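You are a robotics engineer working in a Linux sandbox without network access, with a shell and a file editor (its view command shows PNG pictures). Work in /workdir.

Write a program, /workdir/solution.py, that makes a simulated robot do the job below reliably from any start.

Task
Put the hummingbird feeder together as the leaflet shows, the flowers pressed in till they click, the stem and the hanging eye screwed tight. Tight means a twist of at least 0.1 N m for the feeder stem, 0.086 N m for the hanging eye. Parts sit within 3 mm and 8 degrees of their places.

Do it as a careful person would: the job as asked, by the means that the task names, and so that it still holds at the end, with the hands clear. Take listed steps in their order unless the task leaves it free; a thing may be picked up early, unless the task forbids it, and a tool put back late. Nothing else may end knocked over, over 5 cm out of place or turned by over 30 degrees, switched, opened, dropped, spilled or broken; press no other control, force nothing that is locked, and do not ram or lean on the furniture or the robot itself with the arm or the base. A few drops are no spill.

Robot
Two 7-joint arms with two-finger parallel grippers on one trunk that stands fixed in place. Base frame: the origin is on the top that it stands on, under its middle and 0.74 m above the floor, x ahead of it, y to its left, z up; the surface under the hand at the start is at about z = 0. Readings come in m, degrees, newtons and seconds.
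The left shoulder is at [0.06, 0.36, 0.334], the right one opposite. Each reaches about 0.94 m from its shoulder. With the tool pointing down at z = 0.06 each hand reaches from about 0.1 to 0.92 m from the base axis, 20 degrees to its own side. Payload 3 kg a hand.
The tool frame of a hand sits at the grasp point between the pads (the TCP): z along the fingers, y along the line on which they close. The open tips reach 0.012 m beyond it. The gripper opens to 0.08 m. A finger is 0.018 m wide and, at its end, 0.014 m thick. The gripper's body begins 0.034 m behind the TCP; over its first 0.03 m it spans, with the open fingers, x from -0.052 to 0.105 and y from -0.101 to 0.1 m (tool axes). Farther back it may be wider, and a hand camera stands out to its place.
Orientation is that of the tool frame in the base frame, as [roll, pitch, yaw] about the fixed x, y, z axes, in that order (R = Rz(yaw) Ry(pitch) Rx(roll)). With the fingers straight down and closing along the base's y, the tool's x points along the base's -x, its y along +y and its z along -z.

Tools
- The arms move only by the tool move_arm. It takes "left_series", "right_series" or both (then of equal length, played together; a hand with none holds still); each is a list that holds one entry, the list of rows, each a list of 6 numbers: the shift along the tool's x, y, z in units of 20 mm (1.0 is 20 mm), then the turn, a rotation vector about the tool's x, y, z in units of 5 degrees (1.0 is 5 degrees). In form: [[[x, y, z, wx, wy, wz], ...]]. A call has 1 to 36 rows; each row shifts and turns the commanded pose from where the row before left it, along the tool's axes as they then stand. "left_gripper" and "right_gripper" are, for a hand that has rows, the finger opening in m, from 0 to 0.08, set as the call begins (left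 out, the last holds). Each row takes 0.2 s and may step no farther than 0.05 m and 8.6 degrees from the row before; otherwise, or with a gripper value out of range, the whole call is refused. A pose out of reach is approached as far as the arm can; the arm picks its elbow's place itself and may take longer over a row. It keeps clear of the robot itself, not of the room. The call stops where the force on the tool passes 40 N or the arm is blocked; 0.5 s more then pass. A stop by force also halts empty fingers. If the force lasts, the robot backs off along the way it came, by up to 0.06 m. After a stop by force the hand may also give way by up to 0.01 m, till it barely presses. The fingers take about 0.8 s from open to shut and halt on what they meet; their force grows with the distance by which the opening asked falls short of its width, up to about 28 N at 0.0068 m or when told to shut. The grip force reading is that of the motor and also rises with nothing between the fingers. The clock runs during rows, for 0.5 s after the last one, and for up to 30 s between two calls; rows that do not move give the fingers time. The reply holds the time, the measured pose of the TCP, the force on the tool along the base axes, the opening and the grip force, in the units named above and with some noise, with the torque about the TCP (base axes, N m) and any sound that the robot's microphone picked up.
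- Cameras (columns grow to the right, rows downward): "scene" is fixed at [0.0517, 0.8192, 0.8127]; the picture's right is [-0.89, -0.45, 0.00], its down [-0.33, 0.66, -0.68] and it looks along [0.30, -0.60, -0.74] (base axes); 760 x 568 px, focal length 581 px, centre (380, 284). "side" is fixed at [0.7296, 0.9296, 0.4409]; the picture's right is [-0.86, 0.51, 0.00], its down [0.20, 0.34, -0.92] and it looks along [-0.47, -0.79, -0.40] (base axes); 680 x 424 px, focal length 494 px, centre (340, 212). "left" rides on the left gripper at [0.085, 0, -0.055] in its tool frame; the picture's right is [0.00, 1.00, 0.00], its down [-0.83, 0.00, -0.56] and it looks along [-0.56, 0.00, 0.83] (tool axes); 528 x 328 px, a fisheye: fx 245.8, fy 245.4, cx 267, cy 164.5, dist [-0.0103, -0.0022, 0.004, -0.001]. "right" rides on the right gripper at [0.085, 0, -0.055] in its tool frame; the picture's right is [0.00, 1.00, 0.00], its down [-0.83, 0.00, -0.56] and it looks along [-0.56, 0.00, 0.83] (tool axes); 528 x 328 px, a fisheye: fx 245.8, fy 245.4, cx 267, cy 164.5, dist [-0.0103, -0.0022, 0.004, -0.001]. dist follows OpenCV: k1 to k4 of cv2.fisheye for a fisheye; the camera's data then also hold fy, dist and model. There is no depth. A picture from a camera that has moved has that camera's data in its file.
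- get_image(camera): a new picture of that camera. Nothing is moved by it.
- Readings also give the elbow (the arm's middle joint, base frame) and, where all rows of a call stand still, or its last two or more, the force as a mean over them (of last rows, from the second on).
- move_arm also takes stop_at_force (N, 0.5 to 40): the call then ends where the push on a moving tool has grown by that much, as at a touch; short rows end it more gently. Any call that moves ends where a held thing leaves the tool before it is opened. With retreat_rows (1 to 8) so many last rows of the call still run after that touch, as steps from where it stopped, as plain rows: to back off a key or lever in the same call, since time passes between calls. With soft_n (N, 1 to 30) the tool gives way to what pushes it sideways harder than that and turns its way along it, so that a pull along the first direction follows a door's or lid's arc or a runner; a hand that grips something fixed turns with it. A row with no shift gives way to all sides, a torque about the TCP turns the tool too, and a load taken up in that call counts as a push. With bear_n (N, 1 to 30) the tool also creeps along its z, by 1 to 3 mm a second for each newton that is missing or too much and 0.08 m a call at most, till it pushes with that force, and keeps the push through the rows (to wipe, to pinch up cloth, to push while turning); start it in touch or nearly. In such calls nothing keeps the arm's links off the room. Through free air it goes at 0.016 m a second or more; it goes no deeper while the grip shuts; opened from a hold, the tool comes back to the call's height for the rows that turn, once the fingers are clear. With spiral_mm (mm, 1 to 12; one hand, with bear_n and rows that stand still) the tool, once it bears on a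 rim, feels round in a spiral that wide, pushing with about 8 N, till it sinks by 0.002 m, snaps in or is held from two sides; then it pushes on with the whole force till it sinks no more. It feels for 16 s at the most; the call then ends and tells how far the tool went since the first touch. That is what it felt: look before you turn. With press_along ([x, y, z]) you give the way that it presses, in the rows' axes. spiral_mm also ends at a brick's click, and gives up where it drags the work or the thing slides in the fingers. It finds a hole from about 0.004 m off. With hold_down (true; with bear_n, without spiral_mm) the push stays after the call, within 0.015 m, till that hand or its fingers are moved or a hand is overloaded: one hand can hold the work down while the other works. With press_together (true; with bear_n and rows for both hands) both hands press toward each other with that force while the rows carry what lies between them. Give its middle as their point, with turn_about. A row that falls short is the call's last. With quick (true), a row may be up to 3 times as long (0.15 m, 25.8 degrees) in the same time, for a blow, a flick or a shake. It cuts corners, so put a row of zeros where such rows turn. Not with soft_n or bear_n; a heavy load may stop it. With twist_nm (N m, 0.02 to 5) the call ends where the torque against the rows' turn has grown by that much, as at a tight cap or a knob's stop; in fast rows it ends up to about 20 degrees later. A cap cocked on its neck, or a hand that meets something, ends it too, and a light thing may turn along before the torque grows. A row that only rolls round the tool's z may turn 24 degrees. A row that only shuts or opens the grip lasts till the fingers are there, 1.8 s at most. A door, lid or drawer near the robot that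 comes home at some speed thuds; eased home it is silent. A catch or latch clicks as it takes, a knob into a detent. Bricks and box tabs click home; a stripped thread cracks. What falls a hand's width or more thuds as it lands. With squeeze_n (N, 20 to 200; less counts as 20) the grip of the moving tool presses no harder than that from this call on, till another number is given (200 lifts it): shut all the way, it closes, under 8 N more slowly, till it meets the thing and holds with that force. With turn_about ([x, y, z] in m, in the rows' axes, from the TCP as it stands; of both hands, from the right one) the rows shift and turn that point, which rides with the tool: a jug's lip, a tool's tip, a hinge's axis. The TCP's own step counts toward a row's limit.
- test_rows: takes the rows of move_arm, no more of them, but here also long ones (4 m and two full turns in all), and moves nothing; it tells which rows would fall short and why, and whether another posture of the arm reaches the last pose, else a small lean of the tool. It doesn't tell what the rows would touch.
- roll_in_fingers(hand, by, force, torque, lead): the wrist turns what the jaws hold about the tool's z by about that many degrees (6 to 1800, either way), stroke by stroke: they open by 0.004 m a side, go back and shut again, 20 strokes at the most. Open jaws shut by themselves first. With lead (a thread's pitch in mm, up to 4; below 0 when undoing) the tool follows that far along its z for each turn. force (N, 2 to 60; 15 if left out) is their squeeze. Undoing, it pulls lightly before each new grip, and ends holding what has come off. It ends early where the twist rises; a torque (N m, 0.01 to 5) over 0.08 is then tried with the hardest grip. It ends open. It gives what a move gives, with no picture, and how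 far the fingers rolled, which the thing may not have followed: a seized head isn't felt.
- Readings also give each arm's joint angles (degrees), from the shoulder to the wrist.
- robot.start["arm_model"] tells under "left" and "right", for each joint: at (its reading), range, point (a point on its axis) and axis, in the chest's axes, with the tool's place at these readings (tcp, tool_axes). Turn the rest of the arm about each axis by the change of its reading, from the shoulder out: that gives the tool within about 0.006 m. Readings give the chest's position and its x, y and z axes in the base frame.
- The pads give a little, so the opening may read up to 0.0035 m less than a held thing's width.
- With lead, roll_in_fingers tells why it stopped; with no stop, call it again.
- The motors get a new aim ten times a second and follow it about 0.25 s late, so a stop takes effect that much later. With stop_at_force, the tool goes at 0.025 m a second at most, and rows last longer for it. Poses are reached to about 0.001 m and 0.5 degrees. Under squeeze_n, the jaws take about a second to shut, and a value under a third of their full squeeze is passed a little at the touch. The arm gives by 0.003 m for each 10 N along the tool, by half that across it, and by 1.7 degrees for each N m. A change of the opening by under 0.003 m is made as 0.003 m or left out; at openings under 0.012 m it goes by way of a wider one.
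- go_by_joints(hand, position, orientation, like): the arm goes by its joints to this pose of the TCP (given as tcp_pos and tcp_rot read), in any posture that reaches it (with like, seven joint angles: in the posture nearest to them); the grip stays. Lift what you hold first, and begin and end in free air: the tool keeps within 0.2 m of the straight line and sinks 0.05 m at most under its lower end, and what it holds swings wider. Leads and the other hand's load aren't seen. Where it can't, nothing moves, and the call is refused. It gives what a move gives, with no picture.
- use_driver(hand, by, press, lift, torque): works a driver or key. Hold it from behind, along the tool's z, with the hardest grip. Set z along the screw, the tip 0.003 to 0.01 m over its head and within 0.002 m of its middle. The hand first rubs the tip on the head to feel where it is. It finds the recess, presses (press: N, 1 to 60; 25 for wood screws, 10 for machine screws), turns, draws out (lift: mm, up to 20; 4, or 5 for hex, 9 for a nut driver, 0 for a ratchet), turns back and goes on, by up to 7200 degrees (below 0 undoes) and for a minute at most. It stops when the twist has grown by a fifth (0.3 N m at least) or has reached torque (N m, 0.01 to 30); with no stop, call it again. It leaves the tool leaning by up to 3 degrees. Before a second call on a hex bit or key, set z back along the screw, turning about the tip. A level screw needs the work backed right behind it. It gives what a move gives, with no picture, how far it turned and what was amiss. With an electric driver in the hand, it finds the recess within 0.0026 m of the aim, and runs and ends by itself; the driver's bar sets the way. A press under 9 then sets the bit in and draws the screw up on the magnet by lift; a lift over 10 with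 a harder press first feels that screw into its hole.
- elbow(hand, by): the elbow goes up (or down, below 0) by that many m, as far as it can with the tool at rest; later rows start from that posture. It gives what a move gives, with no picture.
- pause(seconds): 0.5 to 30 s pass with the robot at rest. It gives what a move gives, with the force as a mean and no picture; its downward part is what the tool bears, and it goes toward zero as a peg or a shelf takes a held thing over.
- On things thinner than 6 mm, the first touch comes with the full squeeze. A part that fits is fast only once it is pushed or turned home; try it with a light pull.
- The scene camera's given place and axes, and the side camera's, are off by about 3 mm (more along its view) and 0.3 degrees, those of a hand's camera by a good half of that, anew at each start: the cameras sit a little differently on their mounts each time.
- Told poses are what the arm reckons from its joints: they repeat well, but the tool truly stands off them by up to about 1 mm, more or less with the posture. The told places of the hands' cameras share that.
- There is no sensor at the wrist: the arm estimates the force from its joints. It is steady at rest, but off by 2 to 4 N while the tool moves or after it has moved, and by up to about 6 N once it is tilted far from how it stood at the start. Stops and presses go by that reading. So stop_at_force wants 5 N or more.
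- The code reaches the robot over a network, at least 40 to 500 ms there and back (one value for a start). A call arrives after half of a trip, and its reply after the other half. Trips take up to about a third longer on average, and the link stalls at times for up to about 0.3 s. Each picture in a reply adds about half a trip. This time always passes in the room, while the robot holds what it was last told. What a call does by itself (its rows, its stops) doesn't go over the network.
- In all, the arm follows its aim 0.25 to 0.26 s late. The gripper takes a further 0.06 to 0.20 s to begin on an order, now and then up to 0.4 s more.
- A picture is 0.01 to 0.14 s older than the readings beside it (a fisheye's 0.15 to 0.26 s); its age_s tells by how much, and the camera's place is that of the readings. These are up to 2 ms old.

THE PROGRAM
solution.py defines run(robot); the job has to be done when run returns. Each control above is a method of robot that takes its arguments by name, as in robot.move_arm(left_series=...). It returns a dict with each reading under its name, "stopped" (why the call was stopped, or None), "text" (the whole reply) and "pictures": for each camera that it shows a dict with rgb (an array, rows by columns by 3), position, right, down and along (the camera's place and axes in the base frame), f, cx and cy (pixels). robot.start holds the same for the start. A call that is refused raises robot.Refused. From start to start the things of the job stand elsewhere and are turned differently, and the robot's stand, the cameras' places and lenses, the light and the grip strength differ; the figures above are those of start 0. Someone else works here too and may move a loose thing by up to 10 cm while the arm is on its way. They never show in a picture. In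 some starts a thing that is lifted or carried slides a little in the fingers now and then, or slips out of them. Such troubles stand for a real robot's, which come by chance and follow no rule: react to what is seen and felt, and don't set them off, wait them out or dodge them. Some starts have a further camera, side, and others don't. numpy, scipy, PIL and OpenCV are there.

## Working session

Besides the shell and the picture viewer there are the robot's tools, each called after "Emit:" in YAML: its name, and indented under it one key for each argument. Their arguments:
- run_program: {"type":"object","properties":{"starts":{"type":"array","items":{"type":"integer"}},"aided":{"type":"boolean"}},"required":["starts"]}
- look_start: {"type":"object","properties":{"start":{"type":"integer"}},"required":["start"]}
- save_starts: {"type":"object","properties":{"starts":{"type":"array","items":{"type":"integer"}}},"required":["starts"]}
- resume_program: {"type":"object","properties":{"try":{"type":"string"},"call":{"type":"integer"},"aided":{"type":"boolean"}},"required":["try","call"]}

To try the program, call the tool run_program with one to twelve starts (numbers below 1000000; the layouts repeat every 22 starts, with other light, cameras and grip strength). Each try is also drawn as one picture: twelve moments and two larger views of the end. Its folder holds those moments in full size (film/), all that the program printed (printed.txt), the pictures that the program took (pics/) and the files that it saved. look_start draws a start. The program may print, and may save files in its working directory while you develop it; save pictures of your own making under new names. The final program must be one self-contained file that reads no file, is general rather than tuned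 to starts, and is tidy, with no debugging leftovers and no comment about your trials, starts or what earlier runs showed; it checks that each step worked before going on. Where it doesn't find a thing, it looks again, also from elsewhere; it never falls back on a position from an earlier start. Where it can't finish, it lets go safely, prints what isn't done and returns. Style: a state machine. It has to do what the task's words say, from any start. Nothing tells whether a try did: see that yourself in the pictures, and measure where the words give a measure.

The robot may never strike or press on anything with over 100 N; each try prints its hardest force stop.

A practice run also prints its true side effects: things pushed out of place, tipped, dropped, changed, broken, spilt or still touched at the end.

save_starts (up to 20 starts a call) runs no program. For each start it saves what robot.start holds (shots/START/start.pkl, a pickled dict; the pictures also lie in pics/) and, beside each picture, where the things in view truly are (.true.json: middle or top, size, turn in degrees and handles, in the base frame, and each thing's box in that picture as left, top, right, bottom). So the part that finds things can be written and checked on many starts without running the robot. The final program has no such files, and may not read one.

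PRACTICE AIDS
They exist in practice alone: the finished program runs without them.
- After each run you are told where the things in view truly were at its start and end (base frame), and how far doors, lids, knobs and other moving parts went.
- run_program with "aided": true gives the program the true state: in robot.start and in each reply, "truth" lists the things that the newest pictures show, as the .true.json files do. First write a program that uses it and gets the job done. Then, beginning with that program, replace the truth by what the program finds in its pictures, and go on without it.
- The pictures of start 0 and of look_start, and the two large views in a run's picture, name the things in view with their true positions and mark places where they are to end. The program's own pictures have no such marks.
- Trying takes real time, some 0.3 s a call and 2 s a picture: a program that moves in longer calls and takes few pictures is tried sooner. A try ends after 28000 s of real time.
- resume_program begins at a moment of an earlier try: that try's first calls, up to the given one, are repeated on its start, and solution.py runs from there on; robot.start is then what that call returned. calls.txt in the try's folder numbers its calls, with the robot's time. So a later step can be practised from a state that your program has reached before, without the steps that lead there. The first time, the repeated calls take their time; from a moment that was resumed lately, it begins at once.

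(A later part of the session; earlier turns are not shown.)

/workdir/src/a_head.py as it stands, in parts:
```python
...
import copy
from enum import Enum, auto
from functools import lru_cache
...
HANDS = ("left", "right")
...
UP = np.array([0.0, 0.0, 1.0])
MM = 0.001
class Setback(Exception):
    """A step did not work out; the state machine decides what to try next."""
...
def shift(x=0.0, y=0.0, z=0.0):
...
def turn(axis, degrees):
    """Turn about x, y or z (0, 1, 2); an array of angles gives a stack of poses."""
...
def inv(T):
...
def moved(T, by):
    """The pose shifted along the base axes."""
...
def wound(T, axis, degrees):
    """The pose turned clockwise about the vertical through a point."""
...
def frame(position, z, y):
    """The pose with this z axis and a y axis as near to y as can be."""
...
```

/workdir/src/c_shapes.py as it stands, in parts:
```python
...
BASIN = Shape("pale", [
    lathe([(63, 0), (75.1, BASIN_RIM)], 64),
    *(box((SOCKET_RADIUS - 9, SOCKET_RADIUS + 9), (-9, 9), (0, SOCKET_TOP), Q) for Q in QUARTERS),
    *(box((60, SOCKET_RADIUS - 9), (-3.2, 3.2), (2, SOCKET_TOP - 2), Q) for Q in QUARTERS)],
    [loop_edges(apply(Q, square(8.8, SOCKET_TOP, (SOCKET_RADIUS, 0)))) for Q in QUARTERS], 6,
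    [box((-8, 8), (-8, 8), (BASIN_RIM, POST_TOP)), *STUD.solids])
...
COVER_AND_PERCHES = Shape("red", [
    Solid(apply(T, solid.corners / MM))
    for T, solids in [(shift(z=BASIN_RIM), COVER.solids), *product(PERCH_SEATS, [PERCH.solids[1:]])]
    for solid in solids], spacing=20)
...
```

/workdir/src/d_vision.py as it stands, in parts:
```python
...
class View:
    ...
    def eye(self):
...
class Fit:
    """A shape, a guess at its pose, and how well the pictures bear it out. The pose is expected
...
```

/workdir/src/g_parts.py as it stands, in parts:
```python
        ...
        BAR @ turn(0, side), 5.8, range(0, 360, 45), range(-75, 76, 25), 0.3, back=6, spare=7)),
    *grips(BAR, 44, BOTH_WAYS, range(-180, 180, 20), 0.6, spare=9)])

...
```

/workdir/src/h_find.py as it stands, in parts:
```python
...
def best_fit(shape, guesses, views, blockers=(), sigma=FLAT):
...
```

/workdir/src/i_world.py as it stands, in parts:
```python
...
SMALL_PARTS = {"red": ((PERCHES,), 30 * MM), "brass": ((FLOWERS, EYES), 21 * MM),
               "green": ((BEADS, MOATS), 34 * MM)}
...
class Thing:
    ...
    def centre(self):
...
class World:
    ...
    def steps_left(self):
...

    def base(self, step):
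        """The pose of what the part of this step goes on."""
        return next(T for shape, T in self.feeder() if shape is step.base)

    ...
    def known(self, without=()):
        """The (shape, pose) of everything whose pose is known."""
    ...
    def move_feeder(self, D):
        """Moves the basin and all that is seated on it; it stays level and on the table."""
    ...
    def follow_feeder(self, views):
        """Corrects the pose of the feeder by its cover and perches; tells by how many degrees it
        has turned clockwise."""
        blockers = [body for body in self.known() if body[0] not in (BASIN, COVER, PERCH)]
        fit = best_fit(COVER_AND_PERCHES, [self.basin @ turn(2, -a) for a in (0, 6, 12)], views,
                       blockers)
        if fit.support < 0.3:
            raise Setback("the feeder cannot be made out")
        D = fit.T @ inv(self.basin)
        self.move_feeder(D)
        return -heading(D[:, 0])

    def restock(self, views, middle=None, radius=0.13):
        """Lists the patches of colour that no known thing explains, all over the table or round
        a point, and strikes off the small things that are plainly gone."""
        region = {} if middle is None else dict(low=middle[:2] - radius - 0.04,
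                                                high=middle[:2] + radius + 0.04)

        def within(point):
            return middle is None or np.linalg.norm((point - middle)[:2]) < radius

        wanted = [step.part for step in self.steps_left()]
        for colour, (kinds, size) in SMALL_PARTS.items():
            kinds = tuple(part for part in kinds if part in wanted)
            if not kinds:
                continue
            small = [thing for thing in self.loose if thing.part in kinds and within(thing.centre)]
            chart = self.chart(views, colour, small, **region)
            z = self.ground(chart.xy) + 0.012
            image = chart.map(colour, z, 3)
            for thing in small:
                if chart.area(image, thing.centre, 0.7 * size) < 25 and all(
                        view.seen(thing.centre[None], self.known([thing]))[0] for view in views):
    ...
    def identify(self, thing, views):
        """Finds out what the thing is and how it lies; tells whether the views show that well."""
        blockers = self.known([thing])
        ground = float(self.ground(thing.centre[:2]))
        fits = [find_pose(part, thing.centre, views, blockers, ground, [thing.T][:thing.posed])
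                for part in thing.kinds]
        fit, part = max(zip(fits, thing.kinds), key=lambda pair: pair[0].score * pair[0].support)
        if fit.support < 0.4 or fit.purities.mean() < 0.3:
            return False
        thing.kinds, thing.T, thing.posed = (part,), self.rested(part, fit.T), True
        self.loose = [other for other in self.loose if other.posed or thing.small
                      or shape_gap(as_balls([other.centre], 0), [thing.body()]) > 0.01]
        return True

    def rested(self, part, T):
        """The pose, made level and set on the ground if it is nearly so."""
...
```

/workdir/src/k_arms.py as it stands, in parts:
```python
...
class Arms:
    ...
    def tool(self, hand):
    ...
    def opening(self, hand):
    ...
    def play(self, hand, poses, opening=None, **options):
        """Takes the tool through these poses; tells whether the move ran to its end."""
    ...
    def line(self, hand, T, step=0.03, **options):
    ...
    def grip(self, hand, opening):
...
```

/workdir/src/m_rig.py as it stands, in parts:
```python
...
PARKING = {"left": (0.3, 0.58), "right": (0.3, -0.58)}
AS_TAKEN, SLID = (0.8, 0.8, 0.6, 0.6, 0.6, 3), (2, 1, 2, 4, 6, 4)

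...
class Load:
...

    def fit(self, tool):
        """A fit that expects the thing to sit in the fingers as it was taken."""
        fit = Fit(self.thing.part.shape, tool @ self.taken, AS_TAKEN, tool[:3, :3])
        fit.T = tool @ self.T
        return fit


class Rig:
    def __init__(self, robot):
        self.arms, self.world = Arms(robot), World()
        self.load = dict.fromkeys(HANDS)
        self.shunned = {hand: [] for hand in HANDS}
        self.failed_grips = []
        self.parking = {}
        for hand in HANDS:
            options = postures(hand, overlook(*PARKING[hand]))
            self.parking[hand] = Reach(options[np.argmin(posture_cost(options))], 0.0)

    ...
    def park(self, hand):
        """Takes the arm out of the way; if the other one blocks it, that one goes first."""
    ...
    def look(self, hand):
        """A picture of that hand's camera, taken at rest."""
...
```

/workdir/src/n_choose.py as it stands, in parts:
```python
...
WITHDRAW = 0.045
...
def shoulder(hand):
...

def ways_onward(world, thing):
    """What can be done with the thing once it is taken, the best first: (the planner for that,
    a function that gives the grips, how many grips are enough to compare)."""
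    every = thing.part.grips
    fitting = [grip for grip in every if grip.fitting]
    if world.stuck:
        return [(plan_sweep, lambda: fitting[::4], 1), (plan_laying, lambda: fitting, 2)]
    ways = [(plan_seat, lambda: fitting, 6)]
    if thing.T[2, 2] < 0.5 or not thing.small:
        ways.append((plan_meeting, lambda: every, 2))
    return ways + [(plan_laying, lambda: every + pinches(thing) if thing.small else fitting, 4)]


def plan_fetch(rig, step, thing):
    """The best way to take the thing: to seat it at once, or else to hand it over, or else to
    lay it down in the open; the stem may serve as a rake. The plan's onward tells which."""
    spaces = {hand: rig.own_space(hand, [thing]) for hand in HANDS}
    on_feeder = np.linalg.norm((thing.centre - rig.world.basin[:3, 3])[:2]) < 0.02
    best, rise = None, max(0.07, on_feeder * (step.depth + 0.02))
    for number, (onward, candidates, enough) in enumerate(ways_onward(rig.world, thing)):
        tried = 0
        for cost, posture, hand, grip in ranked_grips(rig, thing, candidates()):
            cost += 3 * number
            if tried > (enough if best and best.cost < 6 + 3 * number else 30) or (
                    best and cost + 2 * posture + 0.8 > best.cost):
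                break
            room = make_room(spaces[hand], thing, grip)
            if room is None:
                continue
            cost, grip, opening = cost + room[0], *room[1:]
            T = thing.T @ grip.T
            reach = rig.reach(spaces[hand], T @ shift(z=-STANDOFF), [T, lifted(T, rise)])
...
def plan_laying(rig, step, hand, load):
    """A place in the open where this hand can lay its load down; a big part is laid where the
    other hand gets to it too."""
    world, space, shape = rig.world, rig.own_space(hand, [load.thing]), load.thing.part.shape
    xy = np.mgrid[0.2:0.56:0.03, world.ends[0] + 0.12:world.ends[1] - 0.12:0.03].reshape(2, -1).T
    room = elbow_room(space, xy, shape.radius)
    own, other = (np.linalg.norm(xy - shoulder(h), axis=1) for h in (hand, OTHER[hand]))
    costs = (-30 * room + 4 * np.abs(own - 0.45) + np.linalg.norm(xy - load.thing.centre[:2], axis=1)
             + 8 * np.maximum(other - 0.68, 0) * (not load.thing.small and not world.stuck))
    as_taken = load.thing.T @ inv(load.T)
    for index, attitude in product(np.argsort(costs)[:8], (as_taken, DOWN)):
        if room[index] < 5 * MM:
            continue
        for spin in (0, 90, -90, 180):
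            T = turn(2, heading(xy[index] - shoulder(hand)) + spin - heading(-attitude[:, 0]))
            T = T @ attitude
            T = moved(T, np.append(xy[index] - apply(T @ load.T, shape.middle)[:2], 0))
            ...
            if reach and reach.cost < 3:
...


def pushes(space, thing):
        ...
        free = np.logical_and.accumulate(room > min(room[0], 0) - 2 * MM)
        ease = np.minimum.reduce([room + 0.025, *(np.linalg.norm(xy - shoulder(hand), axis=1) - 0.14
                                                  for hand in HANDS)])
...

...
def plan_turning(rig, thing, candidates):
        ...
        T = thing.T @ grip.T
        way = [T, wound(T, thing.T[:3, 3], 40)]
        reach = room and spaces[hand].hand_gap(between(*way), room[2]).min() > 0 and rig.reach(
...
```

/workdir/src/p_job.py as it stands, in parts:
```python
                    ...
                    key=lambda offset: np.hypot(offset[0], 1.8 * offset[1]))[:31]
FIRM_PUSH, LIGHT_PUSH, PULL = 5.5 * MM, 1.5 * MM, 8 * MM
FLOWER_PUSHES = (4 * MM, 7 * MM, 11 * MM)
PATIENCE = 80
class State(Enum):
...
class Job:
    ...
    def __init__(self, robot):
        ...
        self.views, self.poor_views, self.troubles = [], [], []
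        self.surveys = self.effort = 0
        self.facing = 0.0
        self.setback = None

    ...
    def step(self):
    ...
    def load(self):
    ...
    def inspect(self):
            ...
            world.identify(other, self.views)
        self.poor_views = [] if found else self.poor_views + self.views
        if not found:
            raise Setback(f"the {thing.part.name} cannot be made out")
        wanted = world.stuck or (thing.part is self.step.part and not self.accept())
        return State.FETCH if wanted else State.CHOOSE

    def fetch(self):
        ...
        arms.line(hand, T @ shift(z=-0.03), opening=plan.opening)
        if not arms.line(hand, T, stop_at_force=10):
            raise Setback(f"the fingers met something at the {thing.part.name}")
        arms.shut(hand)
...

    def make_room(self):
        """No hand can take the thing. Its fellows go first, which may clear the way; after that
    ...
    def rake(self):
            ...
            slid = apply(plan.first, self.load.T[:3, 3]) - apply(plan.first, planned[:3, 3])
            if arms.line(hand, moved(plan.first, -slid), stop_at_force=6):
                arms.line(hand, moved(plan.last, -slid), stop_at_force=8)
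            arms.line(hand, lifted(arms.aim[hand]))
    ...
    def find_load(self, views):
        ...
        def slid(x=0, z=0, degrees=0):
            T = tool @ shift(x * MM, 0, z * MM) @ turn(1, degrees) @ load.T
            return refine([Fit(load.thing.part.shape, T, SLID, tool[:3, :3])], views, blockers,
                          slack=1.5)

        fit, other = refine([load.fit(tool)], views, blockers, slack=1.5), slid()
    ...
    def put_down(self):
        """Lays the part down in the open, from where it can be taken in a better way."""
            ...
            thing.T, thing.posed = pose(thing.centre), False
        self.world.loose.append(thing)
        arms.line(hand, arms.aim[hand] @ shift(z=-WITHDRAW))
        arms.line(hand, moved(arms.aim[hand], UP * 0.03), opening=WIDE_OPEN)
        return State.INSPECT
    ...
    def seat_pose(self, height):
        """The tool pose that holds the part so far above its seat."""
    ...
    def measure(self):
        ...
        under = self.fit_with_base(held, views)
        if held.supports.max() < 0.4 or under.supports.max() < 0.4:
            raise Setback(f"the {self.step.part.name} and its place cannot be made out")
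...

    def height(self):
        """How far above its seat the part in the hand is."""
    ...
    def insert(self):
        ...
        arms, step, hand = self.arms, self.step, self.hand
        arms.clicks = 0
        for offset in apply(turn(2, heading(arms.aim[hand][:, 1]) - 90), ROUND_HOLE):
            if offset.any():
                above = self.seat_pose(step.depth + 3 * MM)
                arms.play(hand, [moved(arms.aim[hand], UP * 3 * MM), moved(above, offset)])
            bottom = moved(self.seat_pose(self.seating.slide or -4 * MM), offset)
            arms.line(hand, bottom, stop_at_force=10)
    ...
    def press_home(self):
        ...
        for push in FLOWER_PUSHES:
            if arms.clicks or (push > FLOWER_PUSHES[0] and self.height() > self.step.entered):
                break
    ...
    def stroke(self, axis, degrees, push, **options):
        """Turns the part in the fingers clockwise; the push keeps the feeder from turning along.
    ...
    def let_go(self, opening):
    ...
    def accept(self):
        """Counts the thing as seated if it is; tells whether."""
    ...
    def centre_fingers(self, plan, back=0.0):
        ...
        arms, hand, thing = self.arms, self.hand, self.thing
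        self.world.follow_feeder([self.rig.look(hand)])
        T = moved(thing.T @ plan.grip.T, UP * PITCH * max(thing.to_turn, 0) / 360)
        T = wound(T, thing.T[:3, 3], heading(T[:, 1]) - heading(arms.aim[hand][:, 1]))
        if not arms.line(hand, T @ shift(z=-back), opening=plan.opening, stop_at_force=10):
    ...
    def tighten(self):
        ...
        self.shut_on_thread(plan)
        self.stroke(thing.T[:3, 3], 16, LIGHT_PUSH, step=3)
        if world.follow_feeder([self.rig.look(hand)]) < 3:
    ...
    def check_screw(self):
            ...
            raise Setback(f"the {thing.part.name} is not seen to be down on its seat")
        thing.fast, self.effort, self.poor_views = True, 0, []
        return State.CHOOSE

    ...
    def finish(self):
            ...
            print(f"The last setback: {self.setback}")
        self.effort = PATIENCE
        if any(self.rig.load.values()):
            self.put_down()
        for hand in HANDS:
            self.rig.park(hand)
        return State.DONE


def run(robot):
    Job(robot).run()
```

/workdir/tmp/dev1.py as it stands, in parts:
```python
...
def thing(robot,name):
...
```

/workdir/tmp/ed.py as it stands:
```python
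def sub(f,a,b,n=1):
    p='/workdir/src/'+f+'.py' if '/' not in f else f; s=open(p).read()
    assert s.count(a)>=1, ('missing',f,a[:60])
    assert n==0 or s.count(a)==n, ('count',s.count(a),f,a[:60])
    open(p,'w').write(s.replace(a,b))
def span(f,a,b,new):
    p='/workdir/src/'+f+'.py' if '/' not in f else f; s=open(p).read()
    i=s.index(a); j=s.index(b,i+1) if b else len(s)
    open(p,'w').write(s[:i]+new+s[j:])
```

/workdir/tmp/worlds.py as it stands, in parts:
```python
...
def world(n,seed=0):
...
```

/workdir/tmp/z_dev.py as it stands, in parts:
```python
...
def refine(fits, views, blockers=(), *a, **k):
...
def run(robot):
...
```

```bash
cd /workdir; cat > tmp/e31.py <<'EOF'
exec(open('tmp/ed.py').read())
# 1 laying
sub('n_choose','''    """A place in the open where this hand can lay its load down; a big part is laid where the
    other hand gets to it too."""''','''    """A new place in the open where this hand can lay its load down, and where the other hand
    gets to it too."""''')
sub('n_choose','''             + 8 * np.maximum(other - 0.68, 0) * (not load.thing.small and not world.stuck))
''','''             + 8 * np.maximum(other - 0.66, 0) * (not world.stuck)
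             + sum(np.linalg.norm(xy - place, axis=1) < 0.05 for place in rig.layings))
''')
sub('n_choose','def ways_onward(world, thing):','def ways_onward(rig, thing):')
sub('n_choose','''    if world.stuck:
        return [(plan_sweep''','''    if rig.world.stuck:
        return [(plan_sweep''')
sub('n_choose','if thing.T[2, 2] < 0.5 or not thing.small:','if thing.T[2, 2] < 0.5 or not thing.small or rig.layings:')
sub('n_choose','ways_onward(rig.world, thing)','ways_onward(rig, thing)')
sub('n_choose','''            cost += 3 * number
''','''            cost += 3 * number + 2 * len(rig.layings) * (onward is plan_laying)
''')
sub('m_rig','self.failed_grips = []','self.failed_grips, self.layings = [], []')
sub('p_job','''        self.world.loose.append(thing)
        arms.line(hand, arms.aim[hand] @ shift(z=-WITHDRAW))''','''        self.world.loose.append(thing)
        rig.layings.append(thing.centre[:2])
        arms.line(hand, arms.aim[hand] @ shift(z=-WITHDRAW))''')
sub('p_job','''        self.effort = 0
        return True
''','''        self.note_progress()
        return True

    def note_progress(self):
        self.effort, self.poor_views, self.rig.layings = 0, [], []
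''')
sub('p_job','''        thing.fast, self.effort, self.poor_views = True, 0, []
''','''        thing.fast = True
        self.note_progress()
''')
# 2 spin of held parts
sub('m_rig','(2, 1, 2, 4, 6, 4)','(2, 0.5, 2, 0.8, 6, 3)')
span('m_rig','    def fit(self, tool):','\n\nclass Rig','''    def expect(self, tool, T, sigma):
        """A fit that expects the thing at this pose in the tool frame. The spin of a part that is
        nearly round is never well known."""
        part = self.thing.part
        fit = Fit(part.shape, tool @ T, sigma, tool[:3, :3])
        if 0 < part.period < 360:
            fit.stiffness[3:, 3:] @= np.eye(3) - 0.85 * np.outer(fit.T[:3, 2], fit.T[:3, 2])
        return fit

    def fit(self, tool):
        """A fit that expects the thing to sit in the fingers as it was taken."""
        fit = self.expect(tool, self.taken, AS_TAKEN)
        fit.T = tool @ self.T
        return fit
''')
sub('p_job','''            T = tool @ shift(x * MM, 0, z * MM) @ turn(1, degrees) @ load.T
            return refine([Fit(load.thing.part.shape, T, SLID, tool[:3, :3])], views, blockers,
                          slack=1.5)
''','''            T = shift(x * MM, 0, z * MM) @ turn(1, degrees) @ load.T
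            return refine([load.expect(tool, T, SLID)], views, blockers, slack=1.5)
''')
# 3 insert
sub('p_job','''        arms.clicks = 0
''','''        arms.clicks, clear = 0, step.depth + 3 * MM
''')
sub('p_job','''                above = self.seat_pose(step.depth + 3 * MM)
                arms.play(hand, [moved(arms.aim[hand], UP * 3 * MM), moved(above, offset)])
''','''                clear = max(clear, self.height() + 3 * MM)
                arms.play(hand, [moved(arms.aim[hand], UP * 3 * MM),
                                 moved(self.seat_pose(clear), offset)])
''')
sub('p_job','(push > FLOWER_PUSHES[0] and self.height() > self.step.entered)','(push == FLOWER_PUSHES[-1] and self.height() > self.step.entered)')
# 4
sub('p_job','''        self.world.follow_feeder([self.rig.look(hand)])
        T = moved(thing.T @ plan.grip.T''','''        self.world.follow_feeder([self.rig.look(hand)])
        arms.aim[hand] = arms.tool(hand)
        T = moved(thing.T @ plan.grip.T''')
# 5
sub('p_job','self.stroke(thing.T[:3, 3], 16, LIGHT_PUSH, step=3)','self.stroke(thing.T[:3, 3], 28, LIGHT_PUSH, step=4)')
sub('n_choose','way = [T, wound(T, thing.T[:3, 3], 40)]','way = [T, wound(T, thing.T[:3, 3], 55)]')
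sub('p_job','FIRM_PUSH, LIGHT_PUSH, PULL = 5.5 * MM','FIRM_PUSH, LIGHT_PUSH, PULL = 4.5 * MM')
span('i_world','        fit = best_fit(COVER_AND_PERCHES','        D = fit.T @ inv(self.basin)','''        for spins in ((0, 6, 12), range(0, 90, 6)):
            fit = best_fit(COVER_AND_PERCHES, [self.basin @ turn(2, -a) for a in spins], views,
                           blockers)
            if fit.support > 0.55:
                break
        if fit.support < 0.3:
            raise Setback("the feeder cannot be made out")
''')
# 6
sub('i_world','''        wanted = [step.part for step in self.steps_left()]
        for colour, (kinds, size) in SMALL_PARTS.items():
            kinds = tuple(part for part in kinds if part in wanted)
            if not kinds:''','''        for thing in self.loose:
            thing.kinds = self.wanted(thing.kinds) or thing.kinds
        for colour, (kinds, size) in SMALL_PARTS.items():
            kinds = self.wanted(kinds)
            if not kinds:''')
sub('i_world','''    def base(self, step):''','''    def wanted(self, kinds):
        return tuple(part for part in kinds if any(step.part is part for step in self.steps_left()))

    def base(self, step):''')
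# 7
sub('i_world','''        """Finds out what the thing is and how it lies; tells whether the views show that well."""''',
'''        """Finds out what the thing is and how it lies; tells whether the views show that. Unless
        they show it well, it may still be of its other kinds."""''')
sub('i_world','''        thing.kinds, thing.T, thing.posed = (part,), self.rested(part, fit.T), True
''','''        sure = fit.support > 0.6 and fit.purities.mean() > 0.5
        thing.kinds = (part, *(other for other in thing.kinds if other is not part and not sure))
        thing.T, thing.posed = self.rested(part, fit.T), True
''')
sub('p_job','''        self.poor_views = [] if found else self.poor_views + self.views
''','''        self.poor_views = [] if found and len(thing.kinds) == 1 else self.poor_views + self.views
''')
sub('p_job','''        wanted = world.stuck or (thing.part is self.step.part and not self.accept())
        return State.FETCH if wanted else State.CHOOSE
''','''        if world.stuck or (thing.part is self.step.part and not self.accept()):
            return State.FETCH
        self.troubles.append(thing.centre)
        return State.CHOOSE
''')
# 8
span('p_job','        if held.supports.max() < 0.4 or under.supports.max() < 0.4:','    def height(self)','''        if held.supports.max() < 0.4 or (under.supports.max() < 0.4 and self.step.base is BASIN):
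            raise Setback(f"the {self.step.part.name} and its place cannot be made out")
        self.load.T = inv(tool) @ held.T
        if under.supports.max() < 0.4:
            self.world.follow_feeder(views)
        else:
            self.world.move_feeder(under.T @ inv(under.guess))

''')
# 9
sub('p_job','''stop_at_force=6):
                arms.line(hand, moved(plan.last, -slid), stop_at_force=8)''','''stop_at_force=10):
                arms.line(hand, moved(plan.last, -slid), stop_at_force=12)''')
span('n_choose','        ease = np.minimum.reduce(','        gains =','''        ease = np.minimum.reduce([room + 0.025, xy[:, 0] - 0.06, *(
            np.linalg.norm(xy - shoulder(hand), axis=1) - 0.14 for hand in HANDS)])
''')
sub('g_parts','range(-180, 180, 20), 0.6, spare=9','range(-180, 180, 20), 1.2, spare=9')
sub('n_choose','make_room(','as_takeable(',0)
EOF
python tmp/e31.py; tmp/build.sh tmp/z_dev.py; python -c "import numpy; print(numpy.__version__)"; sed -n '80,$p' tmp/z_dev.py; cat tmp/t20.py; cat tmp/lg.sh
```

```text
3006 solution.py
2.3.5
World.survey = _survey2
SNAP = None
def run(robot):
    DEV["robot"] = robot; instrument()
    if SNAP:
        DEV["n"] = SNAP[0]; job = loads(zlib.decompress(base64.b64decode(SNAP[1]))); job.arms.readings.update(robot.start)
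    else:
        job = Job(robot)
    DEV["job"] = job
    try:
        job.run()
    except Exception:
        log(traceback.format_exc()); print(traceback.format_exc()[-400:])
    keep("state end", job)
    print("seated", len(job.world.seated), "t %.0f" % DEV["t"], "cpu %.0f" % time.process_time(), [x[:70] for x in DEV.get("setbacks", [])[:5]], len(DEV.get("setbacks", [])))

_play = Arms.play
def _play2(self, hand, poses, opening=None, **o):
    ok = _play(self, hand, poses, opening, **o)
    if ok and DEV.get("robot") is not None:
        D = self.tool(hand) @ inv(poses[-1])
        with open("moves.txt", "a") as f: print("      off aim", (self.tool(hand)[:3, 3] - poses[-1][:3, 3]) * 1000, np.degrees(rotvec(D[:3, :3])), file=f)
    return ok
Arms.play = _play2


def _yaws(self, tag):
    if not (DEV.get("robot") is not None and DEV["robot"].start.get("truth")): return
    keep_ = self.arms.reply, self.arms.resting
    self.arms.call('get_image', camera='scene'); self.arms.reply, self.arms.resting = keep_
    y = {t['name'].split()[-1]: (t['yaw'], t['centre']) for t in DEV['truth'] if t['name'] in ('feeder basin', 'feeder stem', 'hanging eye')}
    s = ['TRUE', tag]
    if 'basin' in y: s += ['basin %.1f' % y['basin'][0], 'off', (np.array(y['basin'][1][:2]) - self.world.basin[:2, 3]) * 1000, 'dyaw %.1f' % wrap(y['basin'][0] - heading(self.world.basin[:, 0]), 90)]
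    if 'stem' in y and 'basin' in y: s += ['stem-basin %.1f z %.4f' % (wrap(y['stem'][0] - y['basin'][0]), y['stem'][1][2])]
    if 'eye' in y and 'stem' in y and self.step.part is EYES: s += ['eye-stem %.1f z %.4f' % (wrap(y['eye'][0] - y['stem'][0]), y['eye'][1][2])]
    log(*s)
_stroke = Job.stroke
def _stroke2(self, axis, degrees, push, **o):
    if self.state is State.START_THREAD: _yaws(self, 'engage')
    r = _stroke(self, axis, degrees, push, **o)
    _yaws(self, 'stroke %.0f/%.0f grip %.0f' % (r, degrees, self.arms.readings[self.hand + '_gripper_force'])); return r
Job.stroke = _stroke2
exec(open('tmp/lib.py').read()); exec(open('tmp/worlds.py').read())
def seat(j,th,place=None):
    st=j.step; w=j.world; w.loose.remove(th); th.T=w.base(st)@w.free_places(st)[0]; w.seated.append(th)
for n in map(int,sys.argv[1:]):
    j=job_for(n); w=j.world; out=[]; t0=time.time()
    while j.world.steps_left():
        ths=[t for t in w.loose if t.part is j.step.part]
        if not ths: out.append('missing '+j.step.part.name); w.loose.append(Thing((j.step.part,),np.eye(4))); seat(j,w.loose[-1]); continue
        th=min(ths,key=lambda t:np.linalg.norm(t.centre-w.basin[:3,3])); t=time.time(); p=plan_fetch(j.rig,j.step,th); t=time.time()-t
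        tag='%s(%.2f,%.2f t%.0f)'%(th.part.name.split()[-1],*th.centre[:2],angle(th.T[:3,2],UP))
        if p is None: out.append(tag+' NONE')
        elif p.onward is not plan_seat or p.cost>5 or t>8: out.append(tag+' %s %s %.1f %.0fs'%(p.onward.__name__[5:9],p.hand[0],p.cost,t))
        seat(j,th)
    print(n,'; '.join(out),'| %.0fs'%(time.time()-t0),flush=True)
#!/bin/bash
# condensed log: lg.sh RUN
grep -v '  fit\|TRUE\|  survey\|CHOOSE ->\|RELEASE ->\|SURVEY ->\|RECOVER ->' /workdir/runs/$1/log.txt | sed -E 's/ +cpu [0-9]$//; s/array\(\[ ?//; s/\]\)//; s/ [0-9]+s\]/]/; s/feeding //; s/feeder //; s/INSPECT -> FETCH /I/; s/ALIGN -> INSERT/A/; s/INSERT -> RELEASE/In/; s/CHECK -> CHOOSE/ok/; s/FETCH -> ALIGN /F/; s/ +/ /g; s/[\x27]//g' | cut -c1-${2:-110} | tr '\n' ' ' | sed 's/ok /ok\n/g'; echo
```

```bash
cd /workdir; export OMP_NUM_THREADS=1 OPENBLAS_NUM_THREADS=1; (timeout 500 python tmp/t20.py 11 14 5 7 > tmp/o1.txt 2>&1 &) ; timeout 500 python tmp/t20.py 13 19 8 9 > tmp/o2.txt 2>&1; sleep 20; cat tmp/o1.txt tmp/o2.txt
```

```text
Traceback (most recent call last):
  File "/workdir/tmp/t20.py", line 9, in <module>
    th=min(ths,key=lambda t:np.linalg.norm(t.centre-w.basin[:3,3])); t=time.time(); p=plan_fetch(j.rig,j.step,th); t=time.time()-t
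                                                                                      ~~~~~~~~~~^^^^^^^^^^^^^^^^^
  File "/workdir/src/n_choose.py", line 124, in plan_fetch
    for number, (onward, candidates, enough) in enumerate(ways_onward(rig, thing)):
                                                          ~~~~~~~~~~~^^^^^^^^^^^^
  File "/workdir/src/n_choose.py", line 113, in ways_onward
    if thing.T[2, 2] < 0.5 or not thing.small or rig.layings:
                                                 ^^^^^^^^^^^
AttributeError: 'Rig' object has no attribute 'layings'
Traceback (most recent call last):
  File "/workdir/tmp/t20.py", line 9, in <module>
    th=min(ths,key=lambda t:np.linalg.norm(t.centre-w.basin[:3,3])); t=time.time(); p=plan_fetch(j.rig,j.step,th); t=time.time()-t
                                                                                      ~~~~~~~~~~^^^^^^^^^^^^^^^^^
  File "/workdir/src/n_choose.py", line 124, in plan_fetch
    for number, (onward, candidates, enough) in enumerate(ways_onward(rig, thing)):
                                                          ~~~~~~~~~~~^^^^^^^^^^^^
  File "/workdir/src/n_choose.py", line 113, in ways_onward
    if thing.T[2, 2] < 0.5 or not thing.small or rig.layings:
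                                                 ^^^^^^^^^^^
AttributeError: 'Rig' object has no attribute 'layings'
```

```bash
cd /workdir; cat tmp/worlds.py; cat tmp/lib.py | head -40
```

```text
KIND=dict(perch=PERCHES,flower=FLOWERS,eye=EYES,cover=COVERS,guard=GUARDS,bead=BEADS,moat=MOATS,stem=STEMS)
BB=dict(perch=(13.4,0,17.9),flower=(0,0,12),eye=(0,0,19.3),cover=(0,0,11),guard=(0,0,24),bead=(0,0,9),moat=(0,0,15),stem=(0,0,75))
def truths(n):
    T={}
    for m in (n,n+22):
        for f in glob.glob(f'/workdir/shots/{m}/pics/*.true.json'):
            for t in json.load(open(f))['things']:
                if not any(u['name']==t['name'] and np.linalg.norm(np.subtract(u['centre'],t['centre']))<0.01 for u in T.values()): T[len(T)]=t
    return list(T.values())
def world(n,seed=0):
    w=World(); rs=np.random.default_rng(seed); ts=truths(n); by={t['name'].split()[-1]:t for t in ts}
    flat=lambda t:pose([*t['centre'][:2],0])@turn(2,t['yaw'])
    w.basin=flat(by['basin']); w.block=flat(by['stem'])@shift(0.037,-0.073)@turn(2,90)
    if 'leaflet' in by: w.leaflet=flat(by['leaflet'])@turn(2,90)@shift(-0.0965)
    else: w.leaflet=pose([0.67-0.0965+(0.09 if n==14 else 0),by['stem']['centre'][1]+0.23,0])
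    ys=[t['centre'][1] for t in ts if t['name'].split()[-1] in KIND]; mid=(min(ys)+max(ys))/2; w.ends=(min(mid-0.64,-0.46),max(mid+0.64,0.45))
    for t in ts:
        k=t['name'].split()[-1]; a=t['tilt']
        if k not in KIND: continue
        R=np.eye(4)
        if k=='perch': R=turn(1,36) if a==36 else turn(1,-25)@turn(0,90) if a==90 else turn(1,23)@turn(0,180) if a==157 else turn(1,-a)
        if k=='eye': R=turn(0,90)
        c=np.array(t['centre'])
        if k=='flower' and a>4:
            R=turn(2,rs.uniform(0,360))@turn(1,a)
            if a<90:
                u=(inv(w.block)@[*c,1])[:2]; d=np.abs(u)-(0.1,0.14); v=np.zeros(3); v[np.argmax(d)]=-np.sign(u[np.argmax(d)]); R=turn(2,heading(w.block[:3,:3]@v)-t['yaw'])@turn(1,a)
        T=pose(c)@turn(2,t['yaw'])@R@pose(-np.array(BB[k])*MM)
        w.loose.append(Thing((KIND[k],),w.rested(KIND[k],T)))
    return w
def job_for(n,seed=0):
    j=faked(state('010_start4',25,'choose')); j.world=j.rig.world=world(n,seed); j.rig.shunned={h:[] for h in HANDS}; j.rig.failed_grips=[]; j.arms.clicks=0
    for h in HANDS: j.arms.robot.q[h]=j.rig.parking[h].joints.copy()
    j.arms.pause(); j.arms.aim={h:j.arms.tool(h) for h in HANDS}
    return j
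COL=dict(red=(220,40,40),yellow=(240,220,40),brass=(190,140,40),teal=(40,180,200),green=(40,140,70),pale=(215,215,215),dark=(70,70,70))
def topview(bodies,c,half=0.16,size=300,text='',side=None):
    im=np.full((size,size,3),120,np.uint8)
    items=sorted(((apply(T,s.corners),shape.cue) for shape,T in bodies for s in shape.bodies),key=lambda p:p[0][:,2].max())
    for p,cue in items:
        uv=np.c_[-(p[:,1]-c[1]),-(p[:,0]-c[0])]*size/(2*half)+size/2
        h=cv2.convexHull((uv*16).astype(np.int32)); cv2.fillConvexPoly(im,h,COL[cue],cv2.LINE_AA,4); cv2.polylines(im,[h],True,(0,0,0),1,cv2.LINE_AA,4)
    cv2.putText(im,text,(2,12),0,0.45,(0,0,255),1); return im
import glob,pickle,time,sys,json
for _f in sorted(glob.glob('/workdir/src/[a-y]_*.py')): exec(compile(open(_f).read(),_f,'exec'))
from PIL import Image
np.set_printoptions(precision=3,suppress=True,linewidth=200)
def save(rows,name='/workdir/tmp/v.png'):
    R=[]
    for r in rows:
        h=max(i.shape[0] for i in r); R.append(np.hstack([np.pad(i,((0,h-i.shape[0]),(0,2),(0,0))) for i in r]))
    w=max(r.shape[1] for r in R)
    Image.fromarray(np.vstack([np.pad(r,((0,2),(0,w-r.shape[1]),(0,0))) for r in R])).save(name)
def grid(ims,cols,name='/workdir/tmp/v.png'): save([ims[i:i+cols] for i in range(0,len(ims),cols)],name)
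def overlay(view,shape,T,size=300,half=None,blockers=(),text='',cue=None):
    rows=contour_rows(shape,T,view,blockers,2)
    c=view.project(apply(T,shape.middle))
    uv=view.project(rows[:,:3])
    if half is None: half=max(np.abs(uv-c).max()+6,12) if len(uv) else 60
    s=size/(2*half); M=np.array([[s,0,size/2-s*c[0]],[0,s,size/2-s*c[1]]])
    src=(255*(view.rgb/255)**0.8) if cue is None else np.dstack([view.cue(cue)*255]*3)
    im=cv2.warpAffine(src.astype(np.uint8),M,(size,size),flags=cv2.INTER_CUBIC)
    for p,r in zip(uv,rows):
        q=(M@[*p,1]*16).round().astype(int)
        cv2.circle(im,tuple(q),14,(0,255,0) if r[7]>0.3 and abs(r[6])<1 else (0,80,255),-1,cv2.LINE_AA,4)
    cv2.putText(im,text,(2,12),0,0.42,(255,255,255),1)
    return im
def start(n): return pickle.load(open(f'/workdir/shots/{n}/start.pkl','rb'))
def data(name): 
    D=pickle.load(open(f'/workdir/runs/{name}/shots.pkl','rb')); return D

def mkview(s):
    h=s['hand'];o=HANDS[h=='left'];T=s['pose'][h]
    bl=[(PALM_BODY,T)]+[(FINGER_SHADOW,T@F) for F in finger_poses(s['gap'][h])]+hand_shapes(s['pose'][o],s['gap'][o])+FIXTURES
    return View(s['pic'],T@s['mount'],bl,np.concatenate([robot_balls(k,s['q'][k],0.08)[0] for k in HANDS]))
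exec(open('/workdir/tmp/z_dev.py').read())
def events(name):
    f=open(f'/workdir/runs/{name}/events.pkl','rb'); E=[]
    try:
        while True: E.append(pickle.load(f))
    except EOFError: return E
def state(name,n,tag='state'):
    return loads(next(b for k,t,b in events(name) if k==n and tag in t and t.startswith('state')))
```

```bash
cd /workdir; sed -i 's/j.rig.failed_grips=\[\];/j.rig.failed_grips=[]; j.rig.layings=[];/' tmp/worlds.py
cat > tmp/e32.py <<'EOF'
exec(open('tmp/ed.py').read())
span('p_job','        self.effort = PATIENCE\n','\n\ndef run(robot)','''        self.effort = PATIENCE
        if any(self.rig.load.values()):
            with suppress(Setback):
                self.put_down()
        if any(self.rig.load.values()):
            T = self.arms.tool(self.hand)
            self.arms.line(self.hand, moved(T, -UP * T[2, 3]), stop_at_force=8)
            self.rig.load[self.hand] = None
            self.let_go(self.arms.opening(self.hand) + 9 * MM)
        for hand in HANDS:
            with suppress(Setback):
                self.rig.park(hand)
        return State.DONE
''')
sub('a_head','from enum import','from contextlib import suppress\nfrom enum import')
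EOF
python tmp/e32.py; tmp/build.sh tmp/z_dev.py; head -40 src/a_head.py
export OMP_NUM_THREADS=1 OPENBLAS_NUM_THREADS=1; (timeout 500 python tmp/t20.py 11 14 5 7 > tmp/o1.txt 2>&1 &) ; timeout 500 python tmp/t20.py 13 19 8 9 > tmp/o2.txt 2>&1; sleep 20; cat tmp/o1.txt tmp/o2.txt
```

```text
3014 solution.py
"""Assembles the hummingbird feeder of the leaflet with two arms and their hand cameras."""
import copy
from contextlib import suppress
from enum import Enum, auto
from functools import lru_cache
from itertools import product

import cv2
import numpy as np
from scipy import ndimage
from scipy.linalg import block_diag
from scipy.spatial import ConvexHull
from scipy.spatial.transform import Rotation

HANDS = ("left", "right")
OTHER = {"left": "right", "right": "left"}
UP = np.array([0.0, 0.0, 1.0])
MM = 0.001


class Setback(Exception):
    """A step did not work out; the state machine decides what to try next."""


class NoWay(Setback):
    """An arm did not get to the posture that was planned; the state can plan again."""


# --------------------------------------------------------------------------------------------
# Poses (4 x 4 matrices; metres and degrees)
# --------------------------------------------------------------------------------------------

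def unit(v):
    v = np.asarray(v, float)
    return v / np.maximum(np.linalg.norm(v, axis=-1, keepdims=True), 1e-12)


def pose(position=(0, 0, 0), rotation=np.eye(3)):
    T = np.eye(4)
    T[:3, :3] = rotation
11 perch(0.47,-0.42 t36) layi r 4.2 1s; perch(0.56,-0.49 t36) layi r 3.6 1s; flower(0.21,-0.59 t123) layi r 8.4 12s; stem(0.41,-0.47 t0) layi r 7.5 2s; eye(0.43,0.24 t90) meet r 7.8 0s | 31s
14 perch(0.40,-0.60 t157) meet r 6.7 2s; flower(0.58,-0.53 t123) meet r 7.0 10s; eye(0.19,0.32 t90) layi r 10.5 1s | 22s
5 perch(0.50,-0.10 t36) layi l 4.5 1s; perch(0.24,-0.37 t36) layi r 18.6 1s; eye(0.22,0.42 t90) layi l 9.2 1s | 15s
7 flower(0.19,-0.20 t0) seat l 5.2 1s; eye(0.36,0.53 t90) meet l 8.7 1s | 13s
13 perch(0.52,-0.19 t36) layi l 4.5 1s; perch(0.50,-0.28 t90) meet r 7.9 2s; perch(0.32,-0.45 t90) layi r 7.4 10s; flower(0.47,-0.44 t123) meet r 7.9 10s; eye(0.57,0.27 t90) layi r 7.0 1s | 34s
19 perch(0.10,-0.20 t36) layi l 6.0 1s; perch(0.19,-0.44 t36) layi r 7.6 0s; flower(0.46,-0.13 t123) meet l 6.8 10s; eye(0.39,0.48 t90) meet l 6.4 1s | 20s
8 flower(0.40,-0.24 t52) layi r 3.8 2s; eye(0.42,0.32 t90) meet r 7.0 0s | 14s
9 perch(0.12,0.16 t36) layi r 5.2 1s; flower(0.22,-0.14 t35) layi l 4.6 2s; eye(0.47,0.26 t90) layi l 7.2 3s | 17s
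```

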